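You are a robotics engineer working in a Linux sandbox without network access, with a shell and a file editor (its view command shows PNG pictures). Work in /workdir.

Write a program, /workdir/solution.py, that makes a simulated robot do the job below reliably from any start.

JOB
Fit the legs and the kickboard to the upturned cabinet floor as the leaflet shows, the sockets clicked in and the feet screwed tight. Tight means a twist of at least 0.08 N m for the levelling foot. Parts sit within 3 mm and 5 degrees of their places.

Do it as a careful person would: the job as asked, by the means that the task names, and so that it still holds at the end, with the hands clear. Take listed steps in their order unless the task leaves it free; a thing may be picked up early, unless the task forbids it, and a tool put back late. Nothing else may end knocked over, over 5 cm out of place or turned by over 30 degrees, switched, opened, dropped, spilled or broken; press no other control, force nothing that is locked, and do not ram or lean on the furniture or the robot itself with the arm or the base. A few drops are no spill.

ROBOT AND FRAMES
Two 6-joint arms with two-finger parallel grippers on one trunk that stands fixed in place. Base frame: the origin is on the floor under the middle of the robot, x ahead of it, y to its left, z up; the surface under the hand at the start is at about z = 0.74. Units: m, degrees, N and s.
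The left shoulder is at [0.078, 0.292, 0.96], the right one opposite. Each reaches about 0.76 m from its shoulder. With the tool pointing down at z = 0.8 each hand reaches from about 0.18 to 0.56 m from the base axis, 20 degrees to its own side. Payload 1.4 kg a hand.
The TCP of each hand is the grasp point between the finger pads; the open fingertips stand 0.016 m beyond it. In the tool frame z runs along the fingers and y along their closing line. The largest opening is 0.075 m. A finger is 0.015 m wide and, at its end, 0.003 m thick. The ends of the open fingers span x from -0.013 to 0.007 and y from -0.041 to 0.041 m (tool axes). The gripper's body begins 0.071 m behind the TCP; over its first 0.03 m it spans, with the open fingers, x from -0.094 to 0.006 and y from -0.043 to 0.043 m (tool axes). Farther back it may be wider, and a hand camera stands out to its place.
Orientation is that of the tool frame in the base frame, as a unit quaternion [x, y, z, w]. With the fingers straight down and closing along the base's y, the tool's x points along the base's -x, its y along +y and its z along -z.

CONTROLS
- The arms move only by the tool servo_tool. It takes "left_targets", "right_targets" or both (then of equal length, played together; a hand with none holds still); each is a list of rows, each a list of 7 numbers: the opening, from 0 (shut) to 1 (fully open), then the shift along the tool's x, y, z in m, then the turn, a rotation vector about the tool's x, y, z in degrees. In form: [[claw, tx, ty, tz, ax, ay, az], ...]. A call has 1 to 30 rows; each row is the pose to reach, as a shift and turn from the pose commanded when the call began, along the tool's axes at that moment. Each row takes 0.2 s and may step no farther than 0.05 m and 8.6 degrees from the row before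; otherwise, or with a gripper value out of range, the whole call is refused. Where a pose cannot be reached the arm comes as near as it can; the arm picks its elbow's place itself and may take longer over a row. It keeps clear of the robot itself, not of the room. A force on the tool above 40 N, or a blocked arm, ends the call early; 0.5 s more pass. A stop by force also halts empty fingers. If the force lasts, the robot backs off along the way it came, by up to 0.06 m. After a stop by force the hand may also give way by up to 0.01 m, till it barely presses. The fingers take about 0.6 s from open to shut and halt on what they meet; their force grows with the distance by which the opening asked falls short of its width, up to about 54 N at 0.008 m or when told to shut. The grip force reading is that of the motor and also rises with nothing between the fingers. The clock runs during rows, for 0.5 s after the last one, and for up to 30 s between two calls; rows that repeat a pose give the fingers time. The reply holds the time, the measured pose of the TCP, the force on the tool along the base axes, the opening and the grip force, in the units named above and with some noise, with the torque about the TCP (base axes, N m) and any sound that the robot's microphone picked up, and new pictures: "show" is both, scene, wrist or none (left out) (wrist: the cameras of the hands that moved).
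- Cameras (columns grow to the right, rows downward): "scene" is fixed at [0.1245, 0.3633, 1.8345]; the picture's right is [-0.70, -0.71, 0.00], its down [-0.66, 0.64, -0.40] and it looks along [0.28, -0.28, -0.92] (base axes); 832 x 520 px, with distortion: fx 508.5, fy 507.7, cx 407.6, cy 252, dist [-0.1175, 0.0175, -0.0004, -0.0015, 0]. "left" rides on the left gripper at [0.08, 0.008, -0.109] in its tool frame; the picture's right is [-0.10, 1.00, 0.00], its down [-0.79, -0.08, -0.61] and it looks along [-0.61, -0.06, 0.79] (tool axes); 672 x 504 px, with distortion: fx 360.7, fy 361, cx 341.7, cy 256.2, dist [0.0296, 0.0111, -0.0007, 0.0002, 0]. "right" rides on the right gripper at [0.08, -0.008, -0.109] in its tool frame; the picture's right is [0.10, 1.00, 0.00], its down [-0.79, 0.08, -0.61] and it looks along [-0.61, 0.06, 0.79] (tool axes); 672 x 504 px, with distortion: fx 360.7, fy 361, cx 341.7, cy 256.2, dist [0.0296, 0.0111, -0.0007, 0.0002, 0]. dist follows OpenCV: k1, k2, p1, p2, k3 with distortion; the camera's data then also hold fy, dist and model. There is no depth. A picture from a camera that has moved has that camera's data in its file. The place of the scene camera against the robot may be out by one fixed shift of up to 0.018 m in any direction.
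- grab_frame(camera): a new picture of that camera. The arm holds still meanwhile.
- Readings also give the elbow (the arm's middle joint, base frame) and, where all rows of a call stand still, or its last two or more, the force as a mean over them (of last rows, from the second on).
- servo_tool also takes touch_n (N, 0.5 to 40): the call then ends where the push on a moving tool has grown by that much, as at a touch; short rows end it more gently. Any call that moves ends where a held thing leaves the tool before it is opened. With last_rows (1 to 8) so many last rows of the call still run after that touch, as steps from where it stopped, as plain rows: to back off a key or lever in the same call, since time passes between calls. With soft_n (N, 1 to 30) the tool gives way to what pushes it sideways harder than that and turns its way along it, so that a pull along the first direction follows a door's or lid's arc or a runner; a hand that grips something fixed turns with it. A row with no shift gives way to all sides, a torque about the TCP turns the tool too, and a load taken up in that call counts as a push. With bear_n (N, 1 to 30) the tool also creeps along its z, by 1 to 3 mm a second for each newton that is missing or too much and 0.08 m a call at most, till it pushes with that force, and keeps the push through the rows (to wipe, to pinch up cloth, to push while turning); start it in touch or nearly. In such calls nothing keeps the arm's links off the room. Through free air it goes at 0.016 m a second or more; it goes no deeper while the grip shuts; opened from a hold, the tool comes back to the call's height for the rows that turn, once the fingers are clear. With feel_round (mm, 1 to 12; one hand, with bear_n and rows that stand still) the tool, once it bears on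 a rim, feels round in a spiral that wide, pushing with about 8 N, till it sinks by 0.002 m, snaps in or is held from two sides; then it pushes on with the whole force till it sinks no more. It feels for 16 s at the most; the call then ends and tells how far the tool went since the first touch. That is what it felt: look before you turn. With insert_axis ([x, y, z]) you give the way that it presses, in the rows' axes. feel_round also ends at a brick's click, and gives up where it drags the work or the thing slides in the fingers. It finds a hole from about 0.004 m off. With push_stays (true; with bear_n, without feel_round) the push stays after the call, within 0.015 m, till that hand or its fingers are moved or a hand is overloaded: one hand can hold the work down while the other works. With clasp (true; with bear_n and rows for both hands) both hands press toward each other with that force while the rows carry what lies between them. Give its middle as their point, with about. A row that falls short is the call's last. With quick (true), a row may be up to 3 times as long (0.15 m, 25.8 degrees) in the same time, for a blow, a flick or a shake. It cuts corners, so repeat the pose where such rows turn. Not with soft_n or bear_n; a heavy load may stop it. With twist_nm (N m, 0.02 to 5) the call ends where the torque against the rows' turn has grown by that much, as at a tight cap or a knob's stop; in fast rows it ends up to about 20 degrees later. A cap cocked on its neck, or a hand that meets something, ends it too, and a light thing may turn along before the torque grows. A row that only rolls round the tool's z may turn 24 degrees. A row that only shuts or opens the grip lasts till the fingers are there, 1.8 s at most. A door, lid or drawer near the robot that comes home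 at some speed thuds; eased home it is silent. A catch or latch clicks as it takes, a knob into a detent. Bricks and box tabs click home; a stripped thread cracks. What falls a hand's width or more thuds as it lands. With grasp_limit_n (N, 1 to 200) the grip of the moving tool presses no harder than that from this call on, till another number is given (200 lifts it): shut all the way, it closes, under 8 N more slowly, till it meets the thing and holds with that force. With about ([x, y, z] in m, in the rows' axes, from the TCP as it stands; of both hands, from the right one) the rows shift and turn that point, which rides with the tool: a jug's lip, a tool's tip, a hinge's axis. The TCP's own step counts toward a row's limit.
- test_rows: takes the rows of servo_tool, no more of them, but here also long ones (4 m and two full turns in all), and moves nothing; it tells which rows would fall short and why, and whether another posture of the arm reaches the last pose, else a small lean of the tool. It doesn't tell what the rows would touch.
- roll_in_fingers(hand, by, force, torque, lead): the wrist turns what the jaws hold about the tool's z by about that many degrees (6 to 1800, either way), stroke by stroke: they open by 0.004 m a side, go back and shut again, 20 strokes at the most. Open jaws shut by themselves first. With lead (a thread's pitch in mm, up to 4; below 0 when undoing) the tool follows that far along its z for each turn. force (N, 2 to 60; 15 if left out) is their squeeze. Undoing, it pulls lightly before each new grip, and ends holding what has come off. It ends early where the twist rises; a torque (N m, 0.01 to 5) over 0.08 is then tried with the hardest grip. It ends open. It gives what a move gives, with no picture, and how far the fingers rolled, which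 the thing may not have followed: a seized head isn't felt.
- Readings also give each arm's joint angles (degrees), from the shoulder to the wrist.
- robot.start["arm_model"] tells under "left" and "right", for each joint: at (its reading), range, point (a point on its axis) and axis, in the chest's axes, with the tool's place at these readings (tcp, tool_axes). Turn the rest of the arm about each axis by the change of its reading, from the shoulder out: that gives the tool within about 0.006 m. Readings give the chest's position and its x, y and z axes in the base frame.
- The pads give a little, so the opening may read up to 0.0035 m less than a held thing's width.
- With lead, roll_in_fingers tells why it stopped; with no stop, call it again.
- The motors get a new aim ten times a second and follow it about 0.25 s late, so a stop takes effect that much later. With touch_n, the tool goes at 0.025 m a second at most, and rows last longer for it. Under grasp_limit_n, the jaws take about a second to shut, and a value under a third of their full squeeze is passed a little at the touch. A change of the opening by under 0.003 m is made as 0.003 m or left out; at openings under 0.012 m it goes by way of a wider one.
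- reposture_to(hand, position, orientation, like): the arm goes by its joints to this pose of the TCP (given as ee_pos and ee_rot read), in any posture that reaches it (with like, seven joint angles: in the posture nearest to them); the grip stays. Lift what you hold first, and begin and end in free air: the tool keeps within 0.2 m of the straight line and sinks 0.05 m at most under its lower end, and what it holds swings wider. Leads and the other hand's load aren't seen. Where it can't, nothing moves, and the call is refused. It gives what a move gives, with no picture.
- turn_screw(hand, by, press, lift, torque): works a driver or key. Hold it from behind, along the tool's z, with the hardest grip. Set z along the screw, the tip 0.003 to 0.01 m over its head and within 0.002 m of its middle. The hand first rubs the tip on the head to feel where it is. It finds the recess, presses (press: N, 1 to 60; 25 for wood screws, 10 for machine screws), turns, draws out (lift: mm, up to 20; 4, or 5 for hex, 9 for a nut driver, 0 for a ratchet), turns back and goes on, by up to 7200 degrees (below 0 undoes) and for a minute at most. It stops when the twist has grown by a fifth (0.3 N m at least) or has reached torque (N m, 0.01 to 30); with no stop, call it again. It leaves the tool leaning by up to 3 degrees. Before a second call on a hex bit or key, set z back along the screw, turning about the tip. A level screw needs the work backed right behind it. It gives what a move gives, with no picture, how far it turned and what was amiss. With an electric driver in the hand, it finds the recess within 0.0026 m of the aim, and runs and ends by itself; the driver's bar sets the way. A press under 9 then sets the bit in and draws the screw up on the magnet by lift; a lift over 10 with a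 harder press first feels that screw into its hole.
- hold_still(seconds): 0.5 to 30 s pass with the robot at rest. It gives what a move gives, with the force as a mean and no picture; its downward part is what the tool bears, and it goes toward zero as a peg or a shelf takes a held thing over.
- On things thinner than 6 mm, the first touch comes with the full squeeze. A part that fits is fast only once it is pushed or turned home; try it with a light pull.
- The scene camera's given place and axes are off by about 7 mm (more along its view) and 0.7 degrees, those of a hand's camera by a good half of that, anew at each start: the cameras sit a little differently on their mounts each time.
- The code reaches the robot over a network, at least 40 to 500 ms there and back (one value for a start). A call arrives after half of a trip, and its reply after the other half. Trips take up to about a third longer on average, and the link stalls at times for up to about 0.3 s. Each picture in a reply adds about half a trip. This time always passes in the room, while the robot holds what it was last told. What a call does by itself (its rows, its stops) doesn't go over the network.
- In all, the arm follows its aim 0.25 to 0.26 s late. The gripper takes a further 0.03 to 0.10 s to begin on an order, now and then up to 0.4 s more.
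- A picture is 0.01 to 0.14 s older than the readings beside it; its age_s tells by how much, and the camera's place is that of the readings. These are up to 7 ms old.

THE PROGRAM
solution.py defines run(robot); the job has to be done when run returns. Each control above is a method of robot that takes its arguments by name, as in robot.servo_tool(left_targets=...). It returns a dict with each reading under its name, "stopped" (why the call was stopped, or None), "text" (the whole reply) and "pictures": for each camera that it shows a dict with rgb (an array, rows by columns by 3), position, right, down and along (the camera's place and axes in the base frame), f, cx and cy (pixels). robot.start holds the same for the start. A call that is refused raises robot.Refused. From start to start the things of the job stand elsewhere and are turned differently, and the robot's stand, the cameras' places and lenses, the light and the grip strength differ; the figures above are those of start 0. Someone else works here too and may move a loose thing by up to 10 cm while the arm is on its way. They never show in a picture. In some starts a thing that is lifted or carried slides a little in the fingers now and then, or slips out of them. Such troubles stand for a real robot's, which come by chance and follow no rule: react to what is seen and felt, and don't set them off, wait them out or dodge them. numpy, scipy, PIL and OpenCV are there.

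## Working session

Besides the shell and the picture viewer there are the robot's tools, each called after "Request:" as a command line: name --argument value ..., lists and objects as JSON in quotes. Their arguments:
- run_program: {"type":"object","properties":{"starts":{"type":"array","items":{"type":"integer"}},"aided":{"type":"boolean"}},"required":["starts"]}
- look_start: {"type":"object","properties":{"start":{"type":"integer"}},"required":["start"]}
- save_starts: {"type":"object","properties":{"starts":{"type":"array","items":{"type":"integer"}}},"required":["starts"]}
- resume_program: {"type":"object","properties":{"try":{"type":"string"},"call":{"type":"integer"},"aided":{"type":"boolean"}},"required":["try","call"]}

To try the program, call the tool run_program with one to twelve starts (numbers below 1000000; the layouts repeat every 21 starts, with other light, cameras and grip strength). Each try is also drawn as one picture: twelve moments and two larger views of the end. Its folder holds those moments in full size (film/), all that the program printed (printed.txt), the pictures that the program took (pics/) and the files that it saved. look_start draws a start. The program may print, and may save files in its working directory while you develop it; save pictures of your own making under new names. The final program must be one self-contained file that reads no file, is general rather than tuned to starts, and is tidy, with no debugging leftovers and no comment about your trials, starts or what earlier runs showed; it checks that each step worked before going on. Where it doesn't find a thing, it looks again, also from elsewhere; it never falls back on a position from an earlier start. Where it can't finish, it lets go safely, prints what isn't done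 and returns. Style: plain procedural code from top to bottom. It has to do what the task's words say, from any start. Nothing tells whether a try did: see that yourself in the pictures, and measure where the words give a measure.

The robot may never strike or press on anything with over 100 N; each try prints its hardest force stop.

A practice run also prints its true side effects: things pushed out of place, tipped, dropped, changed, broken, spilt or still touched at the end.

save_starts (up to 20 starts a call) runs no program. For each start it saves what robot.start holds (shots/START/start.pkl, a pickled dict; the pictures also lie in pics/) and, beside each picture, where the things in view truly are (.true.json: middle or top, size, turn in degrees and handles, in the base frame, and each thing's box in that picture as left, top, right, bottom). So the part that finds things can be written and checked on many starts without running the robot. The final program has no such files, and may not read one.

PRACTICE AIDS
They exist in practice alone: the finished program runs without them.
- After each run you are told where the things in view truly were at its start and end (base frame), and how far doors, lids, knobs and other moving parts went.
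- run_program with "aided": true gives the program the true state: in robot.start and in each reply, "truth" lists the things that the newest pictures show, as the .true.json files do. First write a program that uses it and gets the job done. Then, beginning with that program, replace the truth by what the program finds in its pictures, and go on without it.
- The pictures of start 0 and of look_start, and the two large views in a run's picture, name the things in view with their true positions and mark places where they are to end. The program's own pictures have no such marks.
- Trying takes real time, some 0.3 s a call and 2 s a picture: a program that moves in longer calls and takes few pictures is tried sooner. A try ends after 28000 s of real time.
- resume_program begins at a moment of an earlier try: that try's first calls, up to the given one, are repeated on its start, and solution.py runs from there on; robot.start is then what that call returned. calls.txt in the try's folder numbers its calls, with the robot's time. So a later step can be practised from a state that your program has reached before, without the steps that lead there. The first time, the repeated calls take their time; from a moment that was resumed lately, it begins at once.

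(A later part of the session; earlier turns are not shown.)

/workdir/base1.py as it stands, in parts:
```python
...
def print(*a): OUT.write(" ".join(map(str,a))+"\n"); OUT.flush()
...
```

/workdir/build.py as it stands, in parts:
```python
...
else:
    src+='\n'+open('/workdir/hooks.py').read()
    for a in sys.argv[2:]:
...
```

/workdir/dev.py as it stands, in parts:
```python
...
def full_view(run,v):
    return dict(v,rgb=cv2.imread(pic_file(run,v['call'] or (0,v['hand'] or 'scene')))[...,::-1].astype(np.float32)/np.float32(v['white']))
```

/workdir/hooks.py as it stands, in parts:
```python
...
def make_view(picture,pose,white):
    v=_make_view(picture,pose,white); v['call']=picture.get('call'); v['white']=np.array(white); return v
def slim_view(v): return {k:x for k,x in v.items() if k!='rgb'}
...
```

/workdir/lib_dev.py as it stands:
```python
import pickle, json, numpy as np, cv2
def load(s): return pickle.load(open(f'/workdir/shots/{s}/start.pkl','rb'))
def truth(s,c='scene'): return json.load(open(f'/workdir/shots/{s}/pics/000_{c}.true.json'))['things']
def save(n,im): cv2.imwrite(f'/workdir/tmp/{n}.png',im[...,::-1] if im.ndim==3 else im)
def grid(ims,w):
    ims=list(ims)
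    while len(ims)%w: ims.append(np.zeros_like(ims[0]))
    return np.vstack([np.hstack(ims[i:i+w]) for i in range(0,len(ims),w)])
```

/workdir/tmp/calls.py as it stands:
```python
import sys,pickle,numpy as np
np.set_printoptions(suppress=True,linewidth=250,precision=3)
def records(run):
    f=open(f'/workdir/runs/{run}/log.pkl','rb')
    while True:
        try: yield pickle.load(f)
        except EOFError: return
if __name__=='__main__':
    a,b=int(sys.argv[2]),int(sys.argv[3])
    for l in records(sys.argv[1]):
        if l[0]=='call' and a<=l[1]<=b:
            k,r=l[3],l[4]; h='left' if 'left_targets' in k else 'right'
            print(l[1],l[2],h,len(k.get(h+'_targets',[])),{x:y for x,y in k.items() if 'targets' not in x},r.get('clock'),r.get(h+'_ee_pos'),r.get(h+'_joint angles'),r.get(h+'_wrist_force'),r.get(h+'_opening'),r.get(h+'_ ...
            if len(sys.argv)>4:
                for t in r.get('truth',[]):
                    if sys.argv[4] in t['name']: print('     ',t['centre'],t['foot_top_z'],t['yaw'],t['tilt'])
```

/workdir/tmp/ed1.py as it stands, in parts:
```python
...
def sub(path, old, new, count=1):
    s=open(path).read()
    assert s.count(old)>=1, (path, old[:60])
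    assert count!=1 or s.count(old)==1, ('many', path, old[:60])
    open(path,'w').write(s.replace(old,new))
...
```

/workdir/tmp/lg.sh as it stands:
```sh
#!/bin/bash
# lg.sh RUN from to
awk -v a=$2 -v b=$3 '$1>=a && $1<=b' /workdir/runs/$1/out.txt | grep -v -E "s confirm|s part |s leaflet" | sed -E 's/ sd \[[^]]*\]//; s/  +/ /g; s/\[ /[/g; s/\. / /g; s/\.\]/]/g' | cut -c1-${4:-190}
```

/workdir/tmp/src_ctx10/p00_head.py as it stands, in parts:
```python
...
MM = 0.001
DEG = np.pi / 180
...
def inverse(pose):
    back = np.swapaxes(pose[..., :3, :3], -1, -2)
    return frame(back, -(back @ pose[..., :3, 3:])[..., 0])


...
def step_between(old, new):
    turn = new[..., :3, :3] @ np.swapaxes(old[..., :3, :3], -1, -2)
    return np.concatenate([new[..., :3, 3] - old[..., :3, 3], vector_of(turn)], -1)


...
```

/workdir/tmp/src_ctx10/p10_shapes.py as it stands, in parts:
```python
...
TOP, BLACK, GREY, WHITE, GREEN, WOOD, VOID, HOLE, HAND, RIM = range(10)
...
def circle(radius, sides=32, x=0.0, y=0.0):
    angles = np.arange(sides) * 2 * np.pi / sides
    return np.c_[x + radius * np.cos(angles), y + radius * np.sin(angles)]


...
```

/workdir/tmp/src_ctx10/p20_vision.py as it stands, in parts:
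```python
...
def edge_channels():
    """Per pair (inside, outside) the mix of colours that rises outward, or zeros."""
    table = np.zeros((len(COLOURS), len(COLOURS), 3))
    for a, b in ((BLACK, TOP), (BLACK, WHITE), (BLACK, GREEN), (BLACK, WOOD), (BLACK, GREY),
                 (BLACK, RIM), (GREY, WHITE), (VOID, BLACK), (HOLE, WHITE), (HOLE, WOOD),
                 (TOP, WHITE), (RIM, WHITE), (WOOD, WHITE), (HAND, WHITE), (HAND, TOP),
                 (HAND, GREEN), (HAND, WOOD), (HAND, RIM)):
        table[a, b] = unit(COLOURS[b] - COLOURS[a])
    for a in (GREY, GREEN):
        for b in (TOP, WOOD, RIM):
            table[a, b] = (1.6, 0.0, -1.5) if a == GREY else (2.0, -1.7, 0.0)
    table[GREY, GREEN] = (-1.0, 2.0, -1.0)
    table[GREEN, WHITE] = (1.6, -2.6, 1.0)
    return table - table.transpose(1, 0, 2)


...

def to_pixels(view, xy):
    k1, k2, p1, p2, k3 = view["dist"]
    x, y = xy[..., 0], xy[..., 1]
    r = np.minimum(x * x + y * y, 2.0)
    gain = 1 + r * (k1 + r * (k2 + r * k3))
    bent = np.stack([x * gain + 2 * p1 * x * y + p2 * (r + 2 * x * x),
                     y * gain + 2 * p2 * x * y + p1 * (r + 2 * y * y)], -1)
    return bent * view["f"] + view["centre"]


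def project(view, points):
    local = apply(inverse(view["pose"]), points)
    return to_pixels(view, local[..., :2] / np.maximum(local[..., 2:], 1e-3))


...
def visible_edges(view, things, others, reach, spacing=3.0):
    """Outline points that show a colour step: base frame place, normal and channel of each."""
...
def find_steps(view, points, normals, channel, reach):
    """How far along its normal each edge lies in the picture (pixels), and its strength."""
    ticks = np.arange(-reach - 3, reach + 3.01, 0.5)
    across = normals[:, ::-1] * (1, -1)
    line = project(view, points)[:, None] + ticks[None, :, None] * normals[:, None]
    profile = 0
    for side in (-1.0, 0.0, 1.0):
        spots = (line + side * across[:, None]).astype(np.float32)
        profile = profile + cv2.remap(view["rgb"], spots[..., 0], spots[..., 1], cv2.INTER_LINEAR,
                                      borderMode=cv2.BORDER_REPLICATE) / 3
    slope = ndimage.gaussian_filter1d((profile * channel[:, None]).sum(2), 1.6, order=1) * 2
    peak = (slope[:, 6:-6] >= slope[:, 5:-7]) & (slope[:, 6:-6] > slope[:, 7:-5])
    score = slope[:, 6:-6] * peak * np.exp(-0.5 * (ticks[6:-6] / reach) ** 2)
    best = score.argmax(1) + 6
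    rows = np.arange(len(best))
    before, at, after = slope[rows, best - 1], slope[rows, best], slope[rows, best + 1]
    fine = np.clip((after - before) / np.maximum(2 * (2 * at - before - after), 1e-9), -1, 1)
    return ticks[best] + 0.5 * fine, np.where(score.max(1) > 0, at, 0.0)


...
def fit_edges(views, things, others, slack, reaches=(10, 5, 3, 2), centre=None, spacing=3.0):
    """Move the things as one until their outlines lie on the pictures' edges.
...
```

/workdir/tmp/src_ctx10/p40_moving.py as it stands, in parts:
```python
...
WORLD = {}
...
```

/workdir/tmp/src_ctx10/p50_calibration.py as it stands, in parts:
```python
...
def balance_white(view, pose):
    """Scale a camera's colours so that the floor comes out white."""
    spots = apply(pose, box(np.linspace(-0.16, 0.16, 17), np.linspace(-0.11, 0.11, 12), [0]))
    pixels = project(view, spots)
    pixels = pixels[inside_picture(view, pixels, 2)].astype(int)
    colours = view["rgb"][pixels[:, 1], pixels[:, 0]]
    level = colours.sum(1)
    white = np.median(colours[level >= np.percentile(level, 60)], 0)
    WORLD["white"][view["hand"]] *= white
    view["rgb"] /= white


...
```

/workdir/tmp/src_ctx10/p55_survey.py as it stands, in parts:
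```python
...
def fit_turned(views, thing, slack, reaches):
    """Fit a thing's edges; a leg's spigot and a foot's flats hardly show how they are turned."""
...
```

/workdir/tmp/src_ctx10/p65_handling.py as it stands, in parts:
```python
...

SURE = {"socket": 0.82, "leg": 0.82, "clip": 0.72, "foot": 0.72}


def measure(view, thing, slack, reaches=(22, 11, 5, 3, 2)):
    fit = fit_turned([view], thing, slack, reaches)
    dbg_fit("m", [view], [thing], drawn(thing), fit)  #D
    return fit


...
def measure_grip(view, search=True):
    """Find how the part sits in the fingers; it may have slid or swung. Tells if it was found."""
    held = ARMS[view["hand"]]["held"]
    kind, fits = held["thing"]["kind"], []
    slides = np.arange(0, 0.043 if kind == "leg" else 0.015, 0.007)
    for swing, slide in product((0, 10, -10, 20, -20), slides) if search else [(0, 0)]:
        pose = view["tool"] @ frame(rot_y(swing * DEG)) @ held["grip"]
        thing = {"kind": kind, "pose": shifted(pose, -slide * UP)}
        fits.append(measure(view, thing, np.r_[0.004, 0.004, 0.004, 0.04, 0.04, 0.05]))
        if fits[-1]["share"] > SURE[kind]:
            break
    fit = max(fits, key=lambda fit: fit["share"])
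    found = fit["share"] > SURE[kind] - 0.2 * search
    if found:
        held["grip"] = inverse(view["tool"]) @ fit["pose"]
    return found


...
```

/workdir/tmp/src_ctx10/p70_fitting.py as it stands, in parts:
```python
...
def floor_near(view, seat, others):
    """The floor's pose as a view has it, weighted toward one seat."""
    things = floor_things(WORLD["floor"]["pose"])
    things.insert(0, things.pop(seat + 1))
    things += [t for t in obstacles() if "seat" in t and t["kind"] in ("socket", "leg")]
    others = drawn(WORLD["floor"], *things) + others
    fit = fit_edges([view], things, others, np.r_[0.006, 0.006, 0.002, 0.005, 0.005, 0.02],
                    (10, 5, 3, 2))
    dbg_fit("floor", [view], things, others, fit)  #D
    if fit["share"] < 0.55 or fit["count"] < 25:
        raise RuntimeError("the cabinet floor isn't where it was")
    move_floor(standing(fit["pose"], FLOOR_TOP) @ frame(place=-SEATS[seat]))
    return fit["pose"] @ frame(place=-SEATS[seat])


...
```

```bash
cd /workdir && ls runs/033_start5/fits | awk -F_ '$1>=744 && $1<=756' ; cat tmp/sh2.py | head -40; cat tmp/b5.py; cat tmp/st.py
```

```text
0744_305_m_board.jpg
0744_306_floor_holes.jpg
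0746_307_m_board.jpg
0746_308_floor_holes.jpg
0748_309_m_board.jpg
0748_310_floor_holes.jpg
0750_311_m_board.jpg
0750_312_floor_holes.jpg
0754_313_m_board.jpg
0754_314_floor_holes.jpg
import sys,glob,cv2,numpy as np
# sh2.py cols size RUN:pattern | RUN@call@hand ...
sys.path.insert(0,'/workdir')
cols,size=int(sys.argv[1]),int(sys.argv[2]); ims=[]
for a in sys.argv[3:]:
    if '@' in a:
        from dev import pic_file
        r,c,h=a.split('@'); im=cv2.imread(pic_file('runs/'+r,(int(c),{'l':'left','r':'right'}[h])))[::-1,::-1]; im=np.ascontiguousarray((255*(im/255.)**.7).astype(np.uint8)); cv2.putText(im,a[4:],(5,25),0,.8,(0,255,255),2); L=[im]
    else:
        r,p=a.split(':'); L=[cv2.imread(f) for f in sorted(glob.glob(f'/workdir/runs/{r}/fits/{p}*'))[:3]]
    for im in L:
        s=size/max(im.shape[:2]); im=cv2.resize(im,None,fx=s,fy=s,interpolation=cv2.INTER_AREA); o=np.zeros((size,size,3),np.uint8); o[:im.shape[0],:im.shape[1]]=im[:size,:size]; ims.append(o)
while len(ims)%cols: ims.append(np.zeros_like(ims[0]))
cv2.imwrite('/workdir/tmp/a.png',np.vstack([np.hstack(ims[i:i+cols]) for i in range(0,len(ims),cols)]))
from st import *
import sys
# board fits: for each watch call, fit from the truth pose with variants of the channel
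runs=sys.argv[1:]
CH0=CHANNELS.copy()
for run in runs:
    L=list(records(run)); calls={l[1]:l for l in L if l[0]=='call'}
    done=set()
    bf=[l for l in L if l[0]=='fit' and l[4][0]['kind']=='board']
    ff={l[1]:l for l in L if l[0]=='fit' and l[2]=='floor'}
    for l in bf:
        n=l[1]
        if n in done or n not in ff: continue
        done.add(n)
        v=full_view('runs/'+run,l[3][0]); floor=ff[n][6]['pose']@frame(place=-SEATS[2])
        tr=calls[n][4].get('truth',[])
        tb=[t for t in tr if 'kick' in t['name']]; tf=[t for t in tr if t['name']=='cabinet floor']
        s=''
        if tb and tf:
            F=frame(rot_z(tf[0]['yaw']*DEG),[*tf[0]['centre'][:2],.756]); c=apply(inverse(F),np.array([*tb[0]['centre'][:2],tb[0]['foot_top_z'][0]]))
            s='T %5.1f %5.1f %5.1f t%d'%(c[0]/MM,c[1]/MM-94,c[2]/MM,tb[0]['tilt'])
        out=[]
        for name,ch in (('old',None),('chroma',(1.6,-2.6,1.0))):
            CHANNELS[:]=CH0
            if ch: CHANNELS[GREEN,WHITE]=ch; CHANNELS[WHITE,GREEN]=-np.array(ch)
            for reaches,sl in (((22,11,5,3,2),spread(10,4)),((6,4,3,2),spread(3,1))):
                f=fit_edges([v],l[4],l[5],sl,reaches)
                m=apply(inverse(floor)@f['pose'],RAILS)-apply(home_of('board',0),RAILS)
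                out.append('%.2f %4.1f %5.1f %5.1f %5.1f %5.1f'%(f['share'],m[:,0].mean()/MM,*(m[:,1]/MM),*(m[:,2]/MM)))
        print(run[4:],n,s,'|',' | '.join(out))
import sys; sys.path.insert(0,'/workdir'); sys.path.insert(0,'/workdir/tmp')
import dev as D
from dev import *
from calls import records
for _n in ('dbg','dbg_fit','dbg_arm','dbg_part','dbg_truth','dbg_plan','dbg_state','dbg_views','dbg_world'): setattr(D,_n,lambda *a:None)
def state(run,n):
    for l in records(run):
        if l[0]=='state' and l[1]==n:
            w,a,st=pickle.loads(l[2]); WORLD.clear(); WORLD.update(w,views=[]); ARMS.update(a); STANCE.update(st)
            for x in ARMS.values(): x['picture']['rgb']=np.zeros((504,672,3),np.uint8)
            return
    raise KeyError
```

```bash
cd /workdir && export OMP_NUM_THREADS=1 OPENBLAS_NUM_THREADS=1 && python3 tmp/sh2.py 2 600 033_start5:0748_309 033_start5:0750_311; python3 tmp/calls.py 033_start5 748 752 kick | cut -c1-250
```

```text
748 grab_frame right 0 {'camera': 'right'} None None None None None None
      [0.474, 0.077, 0.819] [0.761, 0.877] -90.0 0
749 servo_tool left 10 {} 1968.3 [0.4789, 0.0935, 0.8702] [25.4, 43.8, 0.0, 68.0, 60.2, 74.3, -63.3] [-1.9, -0.6, 2.7] 0.0157 54.5
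      [0.474, 0.08, 0.814] [0.756, 0.871] -90.0 1
750 grab_frame right 0 {'camera': 'right'} None None None None None None
      [0.474, 0.08, 0.814] [0.756, 0.871] -90.0 1
751 servo_tool left 2 {} 1969.6 [0.4788, 0.0935, 0.8704] [25.4, 43.8, 0.0, 68.0, 60.2, 74.4, -63.2] [-4.6, 2.0, 0.1] 0.0157 54.6
      [0.474, 0.08, 0.814] [0.756, 0.871] -90.0 1
752 servo_tool left 4 {} 1971.6 [0.4786, 0.093, 0.8709] [25.5, 43.7, 0.0, 68.0, 60.2, 74.4, -63.2] [-0.1, 0.4, -0.3] 0.0448 0.1
      [0.474, 0.08, 0.814] [0.756, 0.871] -90.0 0
```

View /workdir/tmp/a.png

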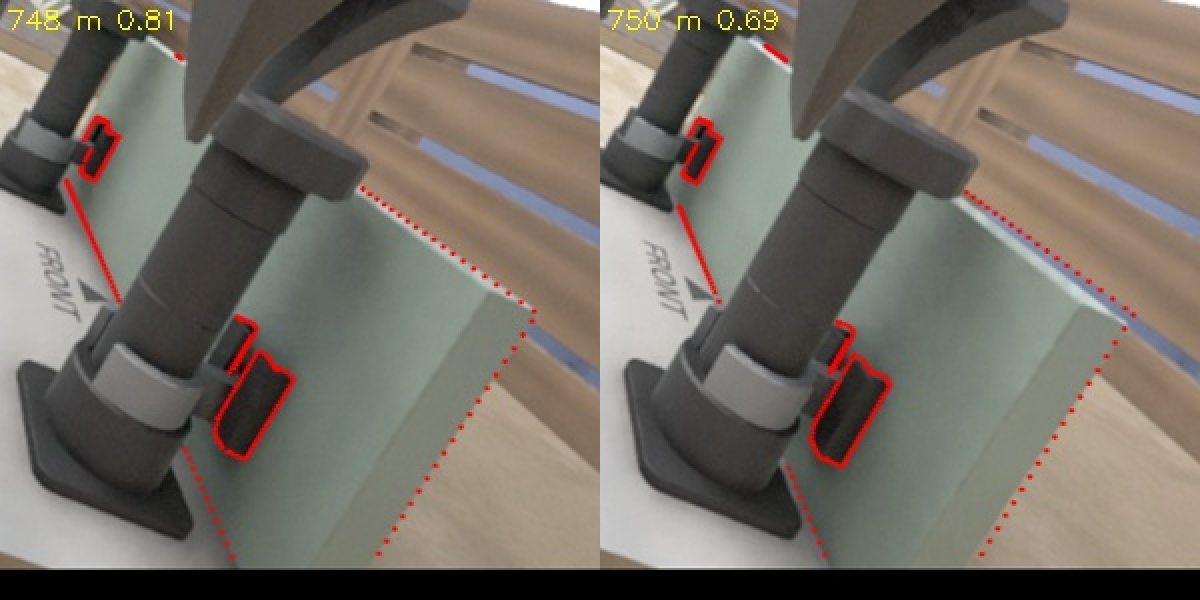

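```bash
cd /workdir && bash tmp/lg.sh 033_start11 366 398 150 | grep -v "fit floor" | head -60
```

```text
366 1060s hover foot 0 5.65 [-1.2 -1.7 0 ]
368 1064s hover foot 1 5.82 [-1.6 -1.4 0 ]
370 1068s hover foot 2 6.16 [-2.3 -1.3 0 ]
372 1072s hover foot 3 6.09 [-2.4 -1.2 0 ]
374 1076s hover foot 4 6.23 [-2.2 -1.2 0 ]
376 1080s hover foot 0 7 [2.6 3.7 0 ]
378 1084s hover foot 1 6.68 [2.4 3.2 0 ]
380 1088s hover foot 2 6.56 [2 3.1 0 ]
382 1091s hover foot 3 6.53 [2 3.3 0 ]
384 1095s hover foot 4 6.73 [1.2 2.8 0 ]
386 1100s fit m foot 0.70 87 d [4.8 2.3 -0.7 2.1 -4.3 0.3] at [413.1 -66.2 873.4] 31.3 5.7
386 1100s fit m foot 0.74 96 d [1 0.4 7.8 0.7 -1.7 0.3] at [409.2 -68.1 874.9] 31.3 2.9
389 1106s hover foot 0 6.71 [3.7 -0.9 0 ]
391 1111s hover foot 1 6.53 [3.4 -0.9 0 ]
393 1115s hover foot 2 6.86 [-0.9 -0.2 0 ]
394 1117s dropped err 0.5 0.9 5.4 -0.2 0.6 0.1 lag -0.2 2.9 0.2 -1.1 0.8 0.6 F -7 -3 6 T -0.01 -0.01 0.05
395 1119s dropped err 0.6 1 5.1 -0.2 0.7 0.1 lag -0.2 3.3 0.2 -1 0.8 0.6 F -5 -2 8 T -0.03 0.01 0.05
396 1121s dropped err 1.1 1.3 5 -0.3 0.9 0 lag -0.1 3.4 0.8 -1.3 0.8 0.6 F -6 -2 8 T -0.05 -0.02 0.02
397 1123s lower 22 0 err 0.7 0.6 35.1 0.2 -0.3 -0 lag -0.2 2.1 2.8 -4 1.2 0.5 F 2 2 14 T -0.12 0.09 0.1
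397 1123s landed 0 err 1 0.4 6.4 0.2 -0.4 -0 lag -0.2 2.1 2.8 -4 1.2 0.5 F 2 2 14 T -0.12 0.09 0.1
```

```bash
cd /workdir && grep -n "PLAN foot\|STATE" runs/033_start11/out.txt | sed -n 1,22p | cut -c1-170 | tail -6; bash tmp/lg.sh 033_start11 345 366 150 | grep -v "fit floor" | head -50
```

```text
1916:573 1664s STATE step
2621:635 1987s STATE step
2622:635 1987s PLAN foot [361. -47. 789.] tilt 0 right seat None slant 10 pad [ 0.  0. 52.] [39. 34. 97. 40. 92. 15.] to [308. -51. 756.] tilt 0
2639:656 2067s STATE step
3292:718 2345s STATE step
3953:788 2687s STATE step
345 1014s fit m foot 0.92 102 d [-0.3 -0.1 -0.6 -0 0 0.7] at [563.8 -306.7 740.6] 6.7 0.1
345 1014s at grasp r tcp [561.6 -306.5 802.2] err [1.2 -0.1 2.1 -0.2 -0.2 -0 ] lag [0.4 1.8 0.8 -1 0.9 0.8] F [0.2 -0.5 2.3] T [0.01, 0.12, 0.06] o 75
346 1016s shut r tcp [561 -306.7 801.4] lag [0.3 0.9 -0.3 -0.2 0.6 0.5] F [-5 -0.5 1.3] T [0.11, -0.03, 0.07] o 53 60.2
348 1023s fit m foot 0.95 120 d [0.2 0.9 -0.2 0.1 -0.1 -1.9] at [369.2 -70.8 870.5] 29.2 0.4
350 1026s resync r [-0.3 0.7 1.6 -1.6 -1.2 -1.2] [0.1 -0 -0.1 0.1 0.2 0.1]
352 1030s hover foot 0 7.8 [2.7 -1.8 0 ]
354 1034s hover foot 1 7.83 [-2.4 -1.7 0 ]
356 1038s hover foot 2 7.35 [-0.4 -0.1 0 ]
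357 1040s dropped err -0.3 0.3 -4.1 -0.3 2.2 0.2 lag 0.2 1.2 0 -0.4 0.6 0.5 F -1 -1 0 T 0.01 0.06 0.07
358 1042s lower 22 0 err -4.8 -1.9 14.9 -0.8 1.3 0.2 lag 0.4 0.2 0.5 -1.7 0.9 1 F 3 0 1 T 0.02 0.15 0.08
358 1042s landed 0 err -4.5 -2.3 -16.5 -0.6 1.6 0.4 lag 0.4 0.2 0.5 -1.7 0.9 1 F 3 0 1 T 0.02 0.15 0.08
360 1047s hover foot 0 6.81 [-0.5 1.3 0 ]
361 1049s dropped err 0.9 2.4 5.5 -0.3 0 0.2 lag 0.3 2.6 0.3 -0.7 0.6 0.7 F -5 -4 5 T 0.02 0.04 0.04
362 1051s dropped err 0.9 2.5 5.3 -0.4 0 0.2 lag 0.2 3 0.3 -0.7 1 0.7 F -6 -3 8 T 0.1 0.09 0.07
363 1052s dropped err 0.5 3 4.8 -0.4 0.1 0.3 lag 0.1 3.5 0.8 -0.6 0.6 0.7 F -5 -2 9 T 0.03 0.08 0.05
364 1055s lower 22 0 err 1 1.5 35 0.6 -0.5 -0.3 lag -0.3 2.2 2.3 -3.1 -0.6 -0.7 F 1 1 12 T -0.14 0.22 -0.08
364 1055s landed 1 err 0.8 1.8 6.1 0.6 -0.6 -0.2 lag -0.3 2.2 2.3 -3.1 -0.6 -0.7 F 1 1 12 T -0.14 0.22 -0.08
366 1060s hover foot 0 5.65 [-1.2 -1.7 0 ]
```

```bash
cd /workdir && cat > tmp/t11.py <<'E'
from calls import records
import numpy as np
last=None
for l in records('033_start11'):
    if l[0]=='call' and 350<=l[1]<=500 and 'truth' in l[4]:
        c=[t for t in l[4]['truth'] if t['name']=='cabinet leg' and abs(t['centre'][0]-.4)<.08 and abs(t['centre'][1]+.06)<.06]
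        s=str([(t['centre'],t['foot_top_z'],t['tilt'],t['yaw']) for t in c])
        if s!=last: print(l[1],s)
        last=s
E
cd tmp && python3 t11.py | head -30
```

```text
350 [([0.397, -0.118, 0.809], [0.761, 0.856], 0, -87.0)]
358 [([0.396, -0.118, 0.81], [0.762, 0.858], 2, -87.0)]
359 [([0.397, -0.117, 0.843], [0.795, 0.892], 3, -87.0)]
360 [([0.402, -0.114, 0.832], [0.784, 0.881], 3, -87.0)]
361 [([0.402, -0.114, 0.832], [0.783, 0.88], 3, -87.0)]
362 [([0.402, -0.113, 0.832], [0.783, 0.88], 3, -87.0)]
363 [([0.402, -0.113, 0.831], [0.783, 0.88], 3, -87.0)]
364 [([0.402, -0.114, 0.831], [0.782, 0.88], 4, -88.0)]
365 [([0.396, -0.118, 0.84], [0.791, 0.888], 3, -87.0)]
366 [([0.401, -0.116, 0.831], [0.783, 0.88], 3, -87.0)]
367 [([0.401, -0.116, 0.831], [0.782, 0.88], 3, -87.0)]
368 [([0.401, -0.116, 0.831], [0.783, 0.88], 3, -87.0)]
371 [([0.4, -0.116, 0.831], [0.783, 0.88], 3, -87.0)]
374 [([0.401, -0.116, 0.831], [0.783, 0.88], 3, -87.0)]
375 [([0.403, -0.115, 0.842], [0.793, 0.891], 4, -87.0)]
376 [([0.406, -0.112, 0.832], [0.783, 0.881], 4, -87.0)]
377 [([0.406, -0.111, 0.832], [0.783, 0.881], 4, -87.0)]
379 [([0.405, -0.111, 0.832], [0.783, 0.881], 4, -87.0)]
381 [([0.405, -0.112, 0.832], [0.783, 0.881], 4, -87.0)]
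382 [([0.405, -0.112, 0.832], [0.783, 0.881], 4, -88.0)]
385 [([0.409, -0.112, 0.845], [0.796, 0.893], 4, -88.0)]
386 [([0.422, -0.055, 0.843], [0.795, 0.892], 4, -87.0)]
387 [([0.402, -0.118, 0.835], [0.788, 0.883], 1, -88.0)]
388 []
389 [([0.405, -0.117, 0.831], [0.783, 0.879], 2, -88.0)]
392 [([0.401, -0.116, 0.831], [0.783, 0.879], 1, -88.0)]
393 [([0.4, -0.116, 0.831], [0.783, 0.879], 1, -88.0)]
395 [([0.401, -0.116, 0.831], [0.783, 0.879], 1, -88.0)]
397 [([0.4, -0.116, 0.831], [0.783, 0.879], 2, -88.0)]
398 [([0.397, -0.119, 0.839], [0.791, 0.887], 1, -87.0)]
```

```bash
cd /workdir && cat dev.py; cat tmp/ed1.py; grep -n '"rgb"' src/*.py | cut -c1-140; cat tmp/c5.py | head -30
```

```text
import glob as _g, pickle, json, sys
from lib_dev import *
for _f in sorted(_g.glob('/workdir/src/p*.py')): exec(compile(open(_f).read(),_f,'exec'))
np.set_printoptions(suppress=True,linewidth=200,precision=2)
def rep_cam(p):
    U,_,V=np.linalg.svd(np.array([p['right'],p['down'],p['along']]).T); return frame(U@V,p['position'])
def rep_tool(r,h): return frame(Rotation.from_quat(r[h+'_ee_rot']).as_matrix(),r[h+'_ee_pos'])
def draw(view,things,others=(),scale=3,crop=True,size=None,gamma=.7):
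    pts,n,c=visible_edges(view,list(things),list(others),2,1.5); U=project(view,pts)
    im=(255*np.clip(view['rgb']*.85,0,1)**gamma).astype(np.uint8)
    if crop:
        m=project(view,apply(things[0]['pose'],np.vstack([p['points'] for p in SHAPES[things[0]['kind']]]))); lo,hi=m.min(0),m.max(0); c=(lo+hi)/2; half=min(max(hi-lo)/2+12,330); scale=(size or 380)/2/half; o=c-half; sz=(size or 380,)*2
    else: o=np.zeros(2); sz=(int(im.shape[1]*scale),int(im.shape[0]*scale))
    im=cv2.warpAffine(im,np.array([[scale,0,-o[0]*scale],[0,scale,-o[1]*scale]]),sz,flags=cv2.INTER_CUBIC)
    for u in (U-o)*scale: cv2.circle(im,(int(u[0]*16),int(u[1]*16)),10,(255,0,0),-1,cv2.LINE_AA,4)
    return im
def readlog(run):
    f=open(f'/workdir/{run}/log.pkl','rb'); out=[]
    while True:
        try: out.append(pickle.load(f))
        except EOFError: return out
_PM={}
def pic_file(run,call):
    import glob
    if run not in _PM:
        m={}
        for c in ('left','right','scene'):
            fs=sorted(glob.glob(f'/workdir/{run}/pics/*_{c}.png'),key=lambda f:int(f.split('/')[-1].split('_')[0]))
            ns=[0]+[l[1] for l in readlog(run) if l[0]=='call' and c in l[4].get('pictures',{})]
            m.update({(n,c):f for n,f in zip(ns,fs)})
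        _PM[run]=m
    return _PM[run][call]
def full_view(run,v):
    return dict(v,rgb=cv2.imread(pic_file(run,v['call'] or (0,v['hand'] or 'scene')))[...,::-1].astype(np.float32)/np.float32(v['white']))
import re
def sub(path, old, new, count=1):
    s=open(path).read()
    assert s.count(old)>=1, (path, old[:60])
    assert count!=1 or s.count(old)==1, ('many', path, old[:60])
    open(path,'w').write(s.replace(old,new))
def between(path, a, b, new):
    s=open(path).read(); i=s.index(a); j=s.index(b,i+1) if b else len(s)
    open(path,'w').write(s[:i]+new+s[j:])
src/p20_vision.py:29:    return {"rgb": picture["rgb"].astype(np.float32) / np.float32(white), "pose": pose,
src/p20_vision.py:64:    rows, columns = view["rgb"].shape[:2]
src/p20_vision.py:154:        profile = profile + cv2.remap(view["rgb"], spots[..., 0], spots[..., 1], cv2.INTER_LINEAR,
src/p50_calibration.py:55:    grey = cv2.GaussianBlur(view["rgb"].mean(2), (0, 0), 0.7)
src/p50_calibration.py:120:    colours = view["rgb"][pixels[:, 1], pixels[:, 0]]
src/p50_calibration.py:124:    view["rgb"] /= white
src/p55_survey.py:59:    red, green, blue = cv2.split(cv2.GaussianBlur(view["rgb"], (0, 0), 1.0)[::2, ::2] + 0.02)
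from st import *
import glob
# clip fits on the white floor: variants
CH0=CHANNELS.copy()
rows=[]
for d in sorted(glob.glob('/workdir/runs/03[23]_start*')):
    run=d.split('/')[-1]; seen=set()
    for l in records(run):
        if l[0]=='fit' and l[4][0]['kind']=='clip' and l[1] not in seen and abs(l[4][0]['pose'][2,3]-.756)<.005:
            seen.add(l[1]); v=full_view('runs/'+run,l[3][0]); out=[]
            for ch in (None,(2.5,0.3,-2.3),(1.8,0.5,-1.3)):
                CHANNELS[:]=CH0
                if ch: CHANNELS[GREY,WHITE]=ch; CHANNELS[WHITE,GREY]=-np.array(ch)
                for reaches in ((22,11,5,3,2),(7,4,3,2)):
                    f=fit_edges([v],l[4],l[5],slack_of(l[4][0])*(2,2,2,1,1,1),reaches); s=step_between(l[4][0]['pose'],f['pose'])
                    out.append('%.2f %4.1f %4.1f %4.1f'%(f['share'],*(s[:3]/MM)))
            print(run[2:3],run[9:],l[1],'|'.join(out))
```

```bash
cd /workdir/tmp && cat > e.py <<'E'
from ed1 import *
S='/workdir/src/'
# memory
sub(S+'p20_vision.py','''    return {"rgb": picture["rgb"].astype(np.float32) / np.float32(white), "pose": pose,
''','''    return {"rgb": picture["rgb"], "white": np.float32(white), "pose": pose,
''')
sub(S+'p20_vision.py','''def to_pixels(view, xy):''','''def colours_of(view):
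    """The view's picture, as parts of the floor's white."""
    return cv2.transform(view["rgb"].astype(np.float32), np.diag(1 / view["white"]))


def to_pixels(view, xy):''')
sub(S+'p20_vision.py','''    profile = 0
''','''    picture, profile = colours_of(view), 0
''')
sub(S+'p20_vision.py','cv2.remap(view["rgb"], spots','cv2.remap(picture, spots')
sub(S+'p50_calibration.py','cv2.GaussianBlur(view["rgb"].mean(2)','cv2.GaussianBlur(colours_of(view).mean(2)')
sub(S+'p50_calibration.py','''    white = np.median(colours[level >= np.percentile(level, 60)], 0)
    WORLD["white"][view["hand"]] *= white
    view["rgb"] /= white
''','''    white = np.median(colours[level >= np.percentile(level, 60)], 0)
    view["white"] = WORLD["white"][view["hand"]] = np.float32(white)
''')
sub(S+'p55_survey.py','cv2.GaussianBlur(view["rgb"], (0, 0), 1.0)','cv2.GaussianBlur(colours_of(view), (0, 0), 1.0)')
sub(S+'p20_vision.py','''(BLACK, RIM), (GREY, WHITE), (VOID, BLACK)''','''(BLACK, RIM), (VOID, BLACK)''')
sub(S+'p20_vision.py','''    table[GREEN, WHITE] =''','''    table[GREY, WHITE] = (2.5, 0.3, -2.3)
    table[GREEN, WHITE] =''')
# wide and narrow searches
sub(S+'p65_handling.py','''def measure(view, thing, slack, reaches=(22, 11, 5, 3, 2)):
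    fit = fit_turned([view], thing, slack, reaches)
''','''def better(*fits):
    return max(fits, key=lambda fit: fit["share"])


def measure(view, thing, slack, reaches=(22, 11, 5, 3, 2)):
    """Fit a thing in a view. A wide search may catch on other edges, so a narrow one competes."""
    fit = fit_turned([view], thing, slack, reaches)
    if fit["share"] < 0.88:
        fit = better(fit, fit_turned([view], thing, slack, NARROW))
''')
sub(S+'p65_handling.py','''SURE = {''','''NARROW = (5, 4, 3, 2)
SURE = {''')
sub(S+'p65_handling.py','''    fit = max(fits, key=lambda fit: fit["share"])
    found =''','''    fit = better(*fits)
    found =''')
sub(S+'p80_board.py','''    fit = max(fits, key=lambda fit: fit["share"])
''','''    fit = better(*fits)
''')
sub(S+'p70_fitting.py','''    fit = fit_edges([view], things, others, np.r_[0.006, 0.006, 0.002, 0.005, 0.005, 0.02],
                    (10, 5, 3, 2))
''','''    slack = np.r_[0.006, 0.006, 0.002, 0.005, 0.005, 0.02]
    fit = fit_edges([view], things, others, slack, (10, 5, 3, 2))
    if fit["share"] < 0.85:
        fit = better(fit, *(fit_edges([view], things, others, slack, reaches)
                            for reaches in (NARROW, (18, 10, 5, 3, 2))))
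''')
sub('/workdir/hooks.py',"v['call']=picture.get('call'); v['white']=np.array(white); return v","v['call']=picture.get('call'); return v")
sub('/workdir/hooks.py',"np.clip(view['rgb']*.85,0,1)","np.clip(colours_of(view)*.85,0,1)")
sub('/workdir/dev.py',"np.clip(view['rgb']*.85,0,1)","np.clip(colours_of(view)*.85,0,1)")
sub('/workdir/dev.py',"[...,::-1].astype(np.float32)/np.float32(v['white']))","[...,::-1].copy(),white=np.float32(v['white']))")
E
python3 e.py && cat > f6.py <<'E'
from st import *
import glob
# floor fits with low share: variants
for d in sorted(glob.glob('/workdir/runs/03[23]_start*')):
    run=d.split('/')[-1]
    if run in('033_start11',): continue
    for l in records(run):
        if l[0]=='fit' and l[2]=='floor' and l[6]['share']<.78:
            v=full_view('runs/'+run,l[3][0]); out=[]
            for reaches in ((10,5,3,2),NARROW,(18,10,5,3,2)):
                f=fit_edges([v],l[4],l[5],np.r_[0.006, 0.006, 0.002, 0.005, 0.005, 0.02],reaches); s=step_between(l[4][0]['pose'],f['pose'])
                out.append('%.2f %3d %4.1f %4.1f %4.1f %4.1f'%(f['share'],f['count'],*(s[:3]/MM),s[5]/DEG))
            print(run[2:3],run[9:],l[1],'%.2f'%l[6]['share'],'|'.join(out))
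E
export OMP_NUM_THREADS=1 OPENBLAS_NUM_THREADS=1; time python3 f6.py | tail -40
```

```text
2 9 672 0.71 0.71  84 -0.4 -0.1 -0.7  0.2|0.72  85 -0.6 -0.2 -0.7  0.3|0.71  84 -0.4 -0.1 -0.7  0.3
2 9 674 0.72 0.72  83 -0.7 -0.6 -1.3  0.6|0.73  85 -0.6 -0.5 -1.2  0.5|0.72  84 -0.7 -0.6 -1.3  0.6
2 9 676 0.68 0.68 107  1.0  0.8 -0.9 -0.7|0.68 106  1.0  0.8 -0.9 -0.7|0.67 112  1.4  0.9 -1.4 -0.8
2 9 681 0.76 0.76  97  0.0  0.4 -1.0 -0.2|0.75  86  0.2  0.6 -0.6 -0.4|0.74  88  0.1  0.5 -0.8 -0.3
2 9 683 0.70 0.70  87  0.1  0.2 -0.1 -0.3|0.70  87  0.1  0.2 -0.1 -0.3|0.70  86  0.0  0.2 -0.1 -0.3
2 9 685 0.68 0.68  85 -0.0 -0.0 -0.7  0.1|0.68  85 -0.0 -0.0 -0.7  0.1|0.68  85 -0.0 -0.0 -0.7  0.1
2 9 687 0.65 0.65  83  0.1 -0.1 -0.8  0.0|0.66  83  0.2  0.0 -0.8 -0.1|0.65  83  0.1 -0.0 -0.8  0.0
2 9 689 0.71 0.71  88 -0.6 -0.2 -0.7  0.4|0.76  93 -0.4 -0.0 -0.6  0.3|0.76  93 -0.4  0.0 -0.6  0.2
2 9 691 0.74 0.74  91 -0.3 -0.2 -0.7  0.1|0.74  91 -0.3 -0.2 -0.7  0.2|0.72  90 -1.4 -1.0 -2.6  1.0
2 9 695 0.72 0.72  83 -0.3 -0.2 -0.6  0.2|0.71  84 -0.2 -0.2 -0.6  0.2|0.72  83 -0.3 -0.2 -0.6  0.2
2 9 734 0.72 0.72 265  0.0  0.0 -1.9 -0.0|0.72 266  0.0  0.0 -1.9 -0.0|0.72 265  0.0  0.0 -1.9 -0.0
3 10 142 0.71 0.71 153  1.1  0.4  1.3  0.0|0.71 153  1.1  0.4  1.3  0.0|0.71 153  1.1  0.4  1.3  0.0
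3 10 638 0.74 0.74 354 -0.2  0.1 -2.2 -0.2|0.80 382  0.0 -0.2 -1.0 -0.1|0.74 354 -0.2  0.1 -2.2 -0.2
3 10 646 0.74 0.74 356  0.0  0.2 -3.3 -0.3|0.74 358  0.0  0.2 -3.2 -0.3|0.73 355  0.0  0.2 -3.3 -0.3
3 13 428 0.75 0.75 188  0.4  0.6 -0.0 -0.2|0.75 188  0.4  0.6 -0.0 -0.2|0.75 188  0.4  0.6 -0.0 -0.2
3 13 432 0.75 0.75 189 -0.3 -0.1 -0.8 -0.1|0.75 189 -0.3 -0.1 -0.8 -0.1|0.75 189 -0.3 -0.1 -0.8 -0.1
3 13 524 0.69 0.69 297 -0.0  0.1  0.1  0.1|0.70 300 -0.0  0.1  0.1  0.1|0.70 298 -0.0  0.1  0.1  0.1
3 13 778 0.70 0.70 238 -0.3 -0.2 -2.0  0.0|0.77 264 -0.2  0.1 -0.6  0.0|0.70 239 -0.2 -0.1 -1.7  0.0
3 13 780 0.75 0.75 255 -0.2 -0.3 -3.6  0.0|0.71 240 -0.0  0.2 -1.6  0.0|0.75 254 -0.2 -0.3 -3.6  0.0
3 13 782 0.73 0.73 249 -0.0  0.7 -0.4  0.0|0.73 251 -0.0  0.7 -0.4  0.0|0.73 250 -0.0  0.7 -0.5  0.0
3 13 784 0.77 0.77 231 -0.2  0.0 -0.9  0.0|0.77 231 -0.1  0.1 -0.9  0.0|0.77 231 -0.2  0.0 -0.9  0.0
3 14 628 0.62 0.62  90  0.2  2.7 -0.2 -0.6|0.74 106  0.1  1.2 -0.6 -0.9|0.71 101  0.2  1.3 -0.4 -1.0
3 14 666 0.70 0.70 101  0.4 -0.0 -1.0 -1.5|0.70 102  0.4 -0.0 -1.0 -1.5|0.70 101  0.4 -0.0 -1.0 -1.6
3 14 672 0.74 0.74 105  0.4  1.0 -0.7 -2.2|0.74 105  0.3  1.0 -0.8 -2.2|0.74 105  0.4  1.0 -0.8 -2.2
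3 16 297 0.72 0.72 341 -0.7  0.2 -1.0  0.0|0.73 344 -0.7  0.2 -1.1  0.0|0.73 344 -0.7  0.2 -1.1  0.0
3 16 323 0.76 0.76 321 -0.0 -0.6 -1.1 -0.1|0.76 321 -0.0 -0.6 -1.1 -0.1|0.76 321 -0.0 -0.6 -1.1 -0.1
3 16 428 0.64 0.64 218 -1.0 -1.0  1.0 -0.4|0.67 226 -0.9 -1.0  0.8 -0.4|0.64 218 -1.0 -1.0  1.0 -0.4
3 16 508 0.77 0.77 283  0.5 -0.1 -0.4  0.2|0.76 280  0.5 -0.1 -0.4  0.2|0.77 283  0.5 -0.1 -0.4  0.2
3 16 590 0.76 0.76 355  0.0 -0.4 -0.7  0.1|0.76 350  0.0 -0.4 -0.8  0.2|0.76 355 -0.0 -0.4 -0.6  0.1
3 16 596 0.76 0.76 361 -0.3 -0.7 -0.4 -0.1|0.76 352 -0.3 -0.7 -0.4 -0.1|0.76 362 -0.3 -0.7 -0.4 -0.1
3 16 685 0.74 0.74 205 -2.9 -0.8  0.6  0.0|0.73 205 -2.9 -0.8  0.6  0.0|0.75 208 -2.9 -0.9  0.7  0.0
3 16 692 0.75 0.75 190  0.2  1.4  0.5 -0.0|0.75 189  0.3  1.4  0.5 -0.0|0.75 188  0.2  1.4  0.5 -0.0
3 5 250 0.68 0.68 174 -1.7 -2.3  2.5 -1.0|0.68 175 -1.6 -2.3  2.5 -1.0|0.68 174 -1.6 -2.3  2.5 -1.0
3 5 284 0.65 0.65 194 -2.1 -2.6  3.1 -0.7|0.67 209 -0.1 -1.0  0.9 -0.4|0.65 194 -2.1 -2.6  3.1 -0.7
3 5 287 0.70 0.70 172  4.8  5.3 -1.8  0.5|0.71 174  4.8  5.3 -1.8  0.5|0.70 171  4.8  5.2 -1.8  0.5
3 5 338 0.72 0.72 349 -0.3 -0.3  0.5  0.1|0.83 405  0.2  0.2 -1.5  0.1|0.72 349 -0.3 -0.3  0.5  0.1
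3 5 344 0.76 0.76 314  0.8 -0.2 -0.9 -0.2|0.77 314  0.8 -0.2 -0.9 -0.2|0.76 314  0.8 -0.2 -0.9 -0.2
3 5 369 0.73 0.73 127  0.1  0.4 -0.9  0.0|0.74 128  0.1  0.4 -0.9 -0.0|0.74 130  0.1  0.4 -0.9  0.0
3 5 372 0.68 0.68  47  1.6 -0.1 -2.3 -0.0|0.68  47  1.6 -0.1 -2.3 -0.0|0.69  47  1.6 -0.1 -2.2  0.2
3 6 76 0.68 0.68 150 -5.4  2.9  6.2  0.3|0.70 154 -0.9  0.3  2.7  0.3|0.69 151 -5.4  2.9  6.2  0.3
real	0m32.830s
user	0m30.739s
sys	0m0.415s
```

```bash
cd /workdir && export OMP_NUM_THREADS=1 OPENBLAS_NUM_THREADS=1 && cat > tmp/f7.py <<'E'
from st import *
ims=[]
for a in sys.argv[1:]:
    run,n=a.split(':')
    for l in records(run):
        if l[0]=='fit' and l[2]=='floor' and l[1]==int(n):
            v=full_view('runs/'+run,l[3][0]); ch=l[6]['pose']@inverse(l[4][0]['pose']); placed=[{'kind':t['kind'],'pose':ch@t['pose']} for t in l[4]]
            pts,nr,c=visible_edges(v,placed,l[5],2,3.0); miss,st=find_steps(v,pts,nr,c,2); U=project(v,pts)
            im=(255*np.clip(colours_of(v)*.85,0,1)**.7).astype(np.uint8)
            ok=(np.abs(miss)<.9)&(st/.012-.3>.3)
            for u,o in zip(U,ok): cv2.circle(im,(int(u[0]*16),int(u[1]*16)),16,(0,255,0) if o else (255,0,0),-1,cv2.LINE_AA,4)
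            im=np.ascontiguousarray(im[::-1,::-1]); cv2.putText(im,a[4:],(5,25),0,.8,(255,255,0),2); ims.append(im); break
while len(ims)%2: ims.append(ims[0]*0)
cv2.imwrite('/workdir/tmp/a.png',np.vstack([np.hstack(ims[i:i+2]) for i in range(0,len(ims),2)])[...,::-1])
E
cd tmp && python3 f7.py 033_start6:76 033_start5:287 033_start14:672 033_start16:428
```

```text
(no output)
```

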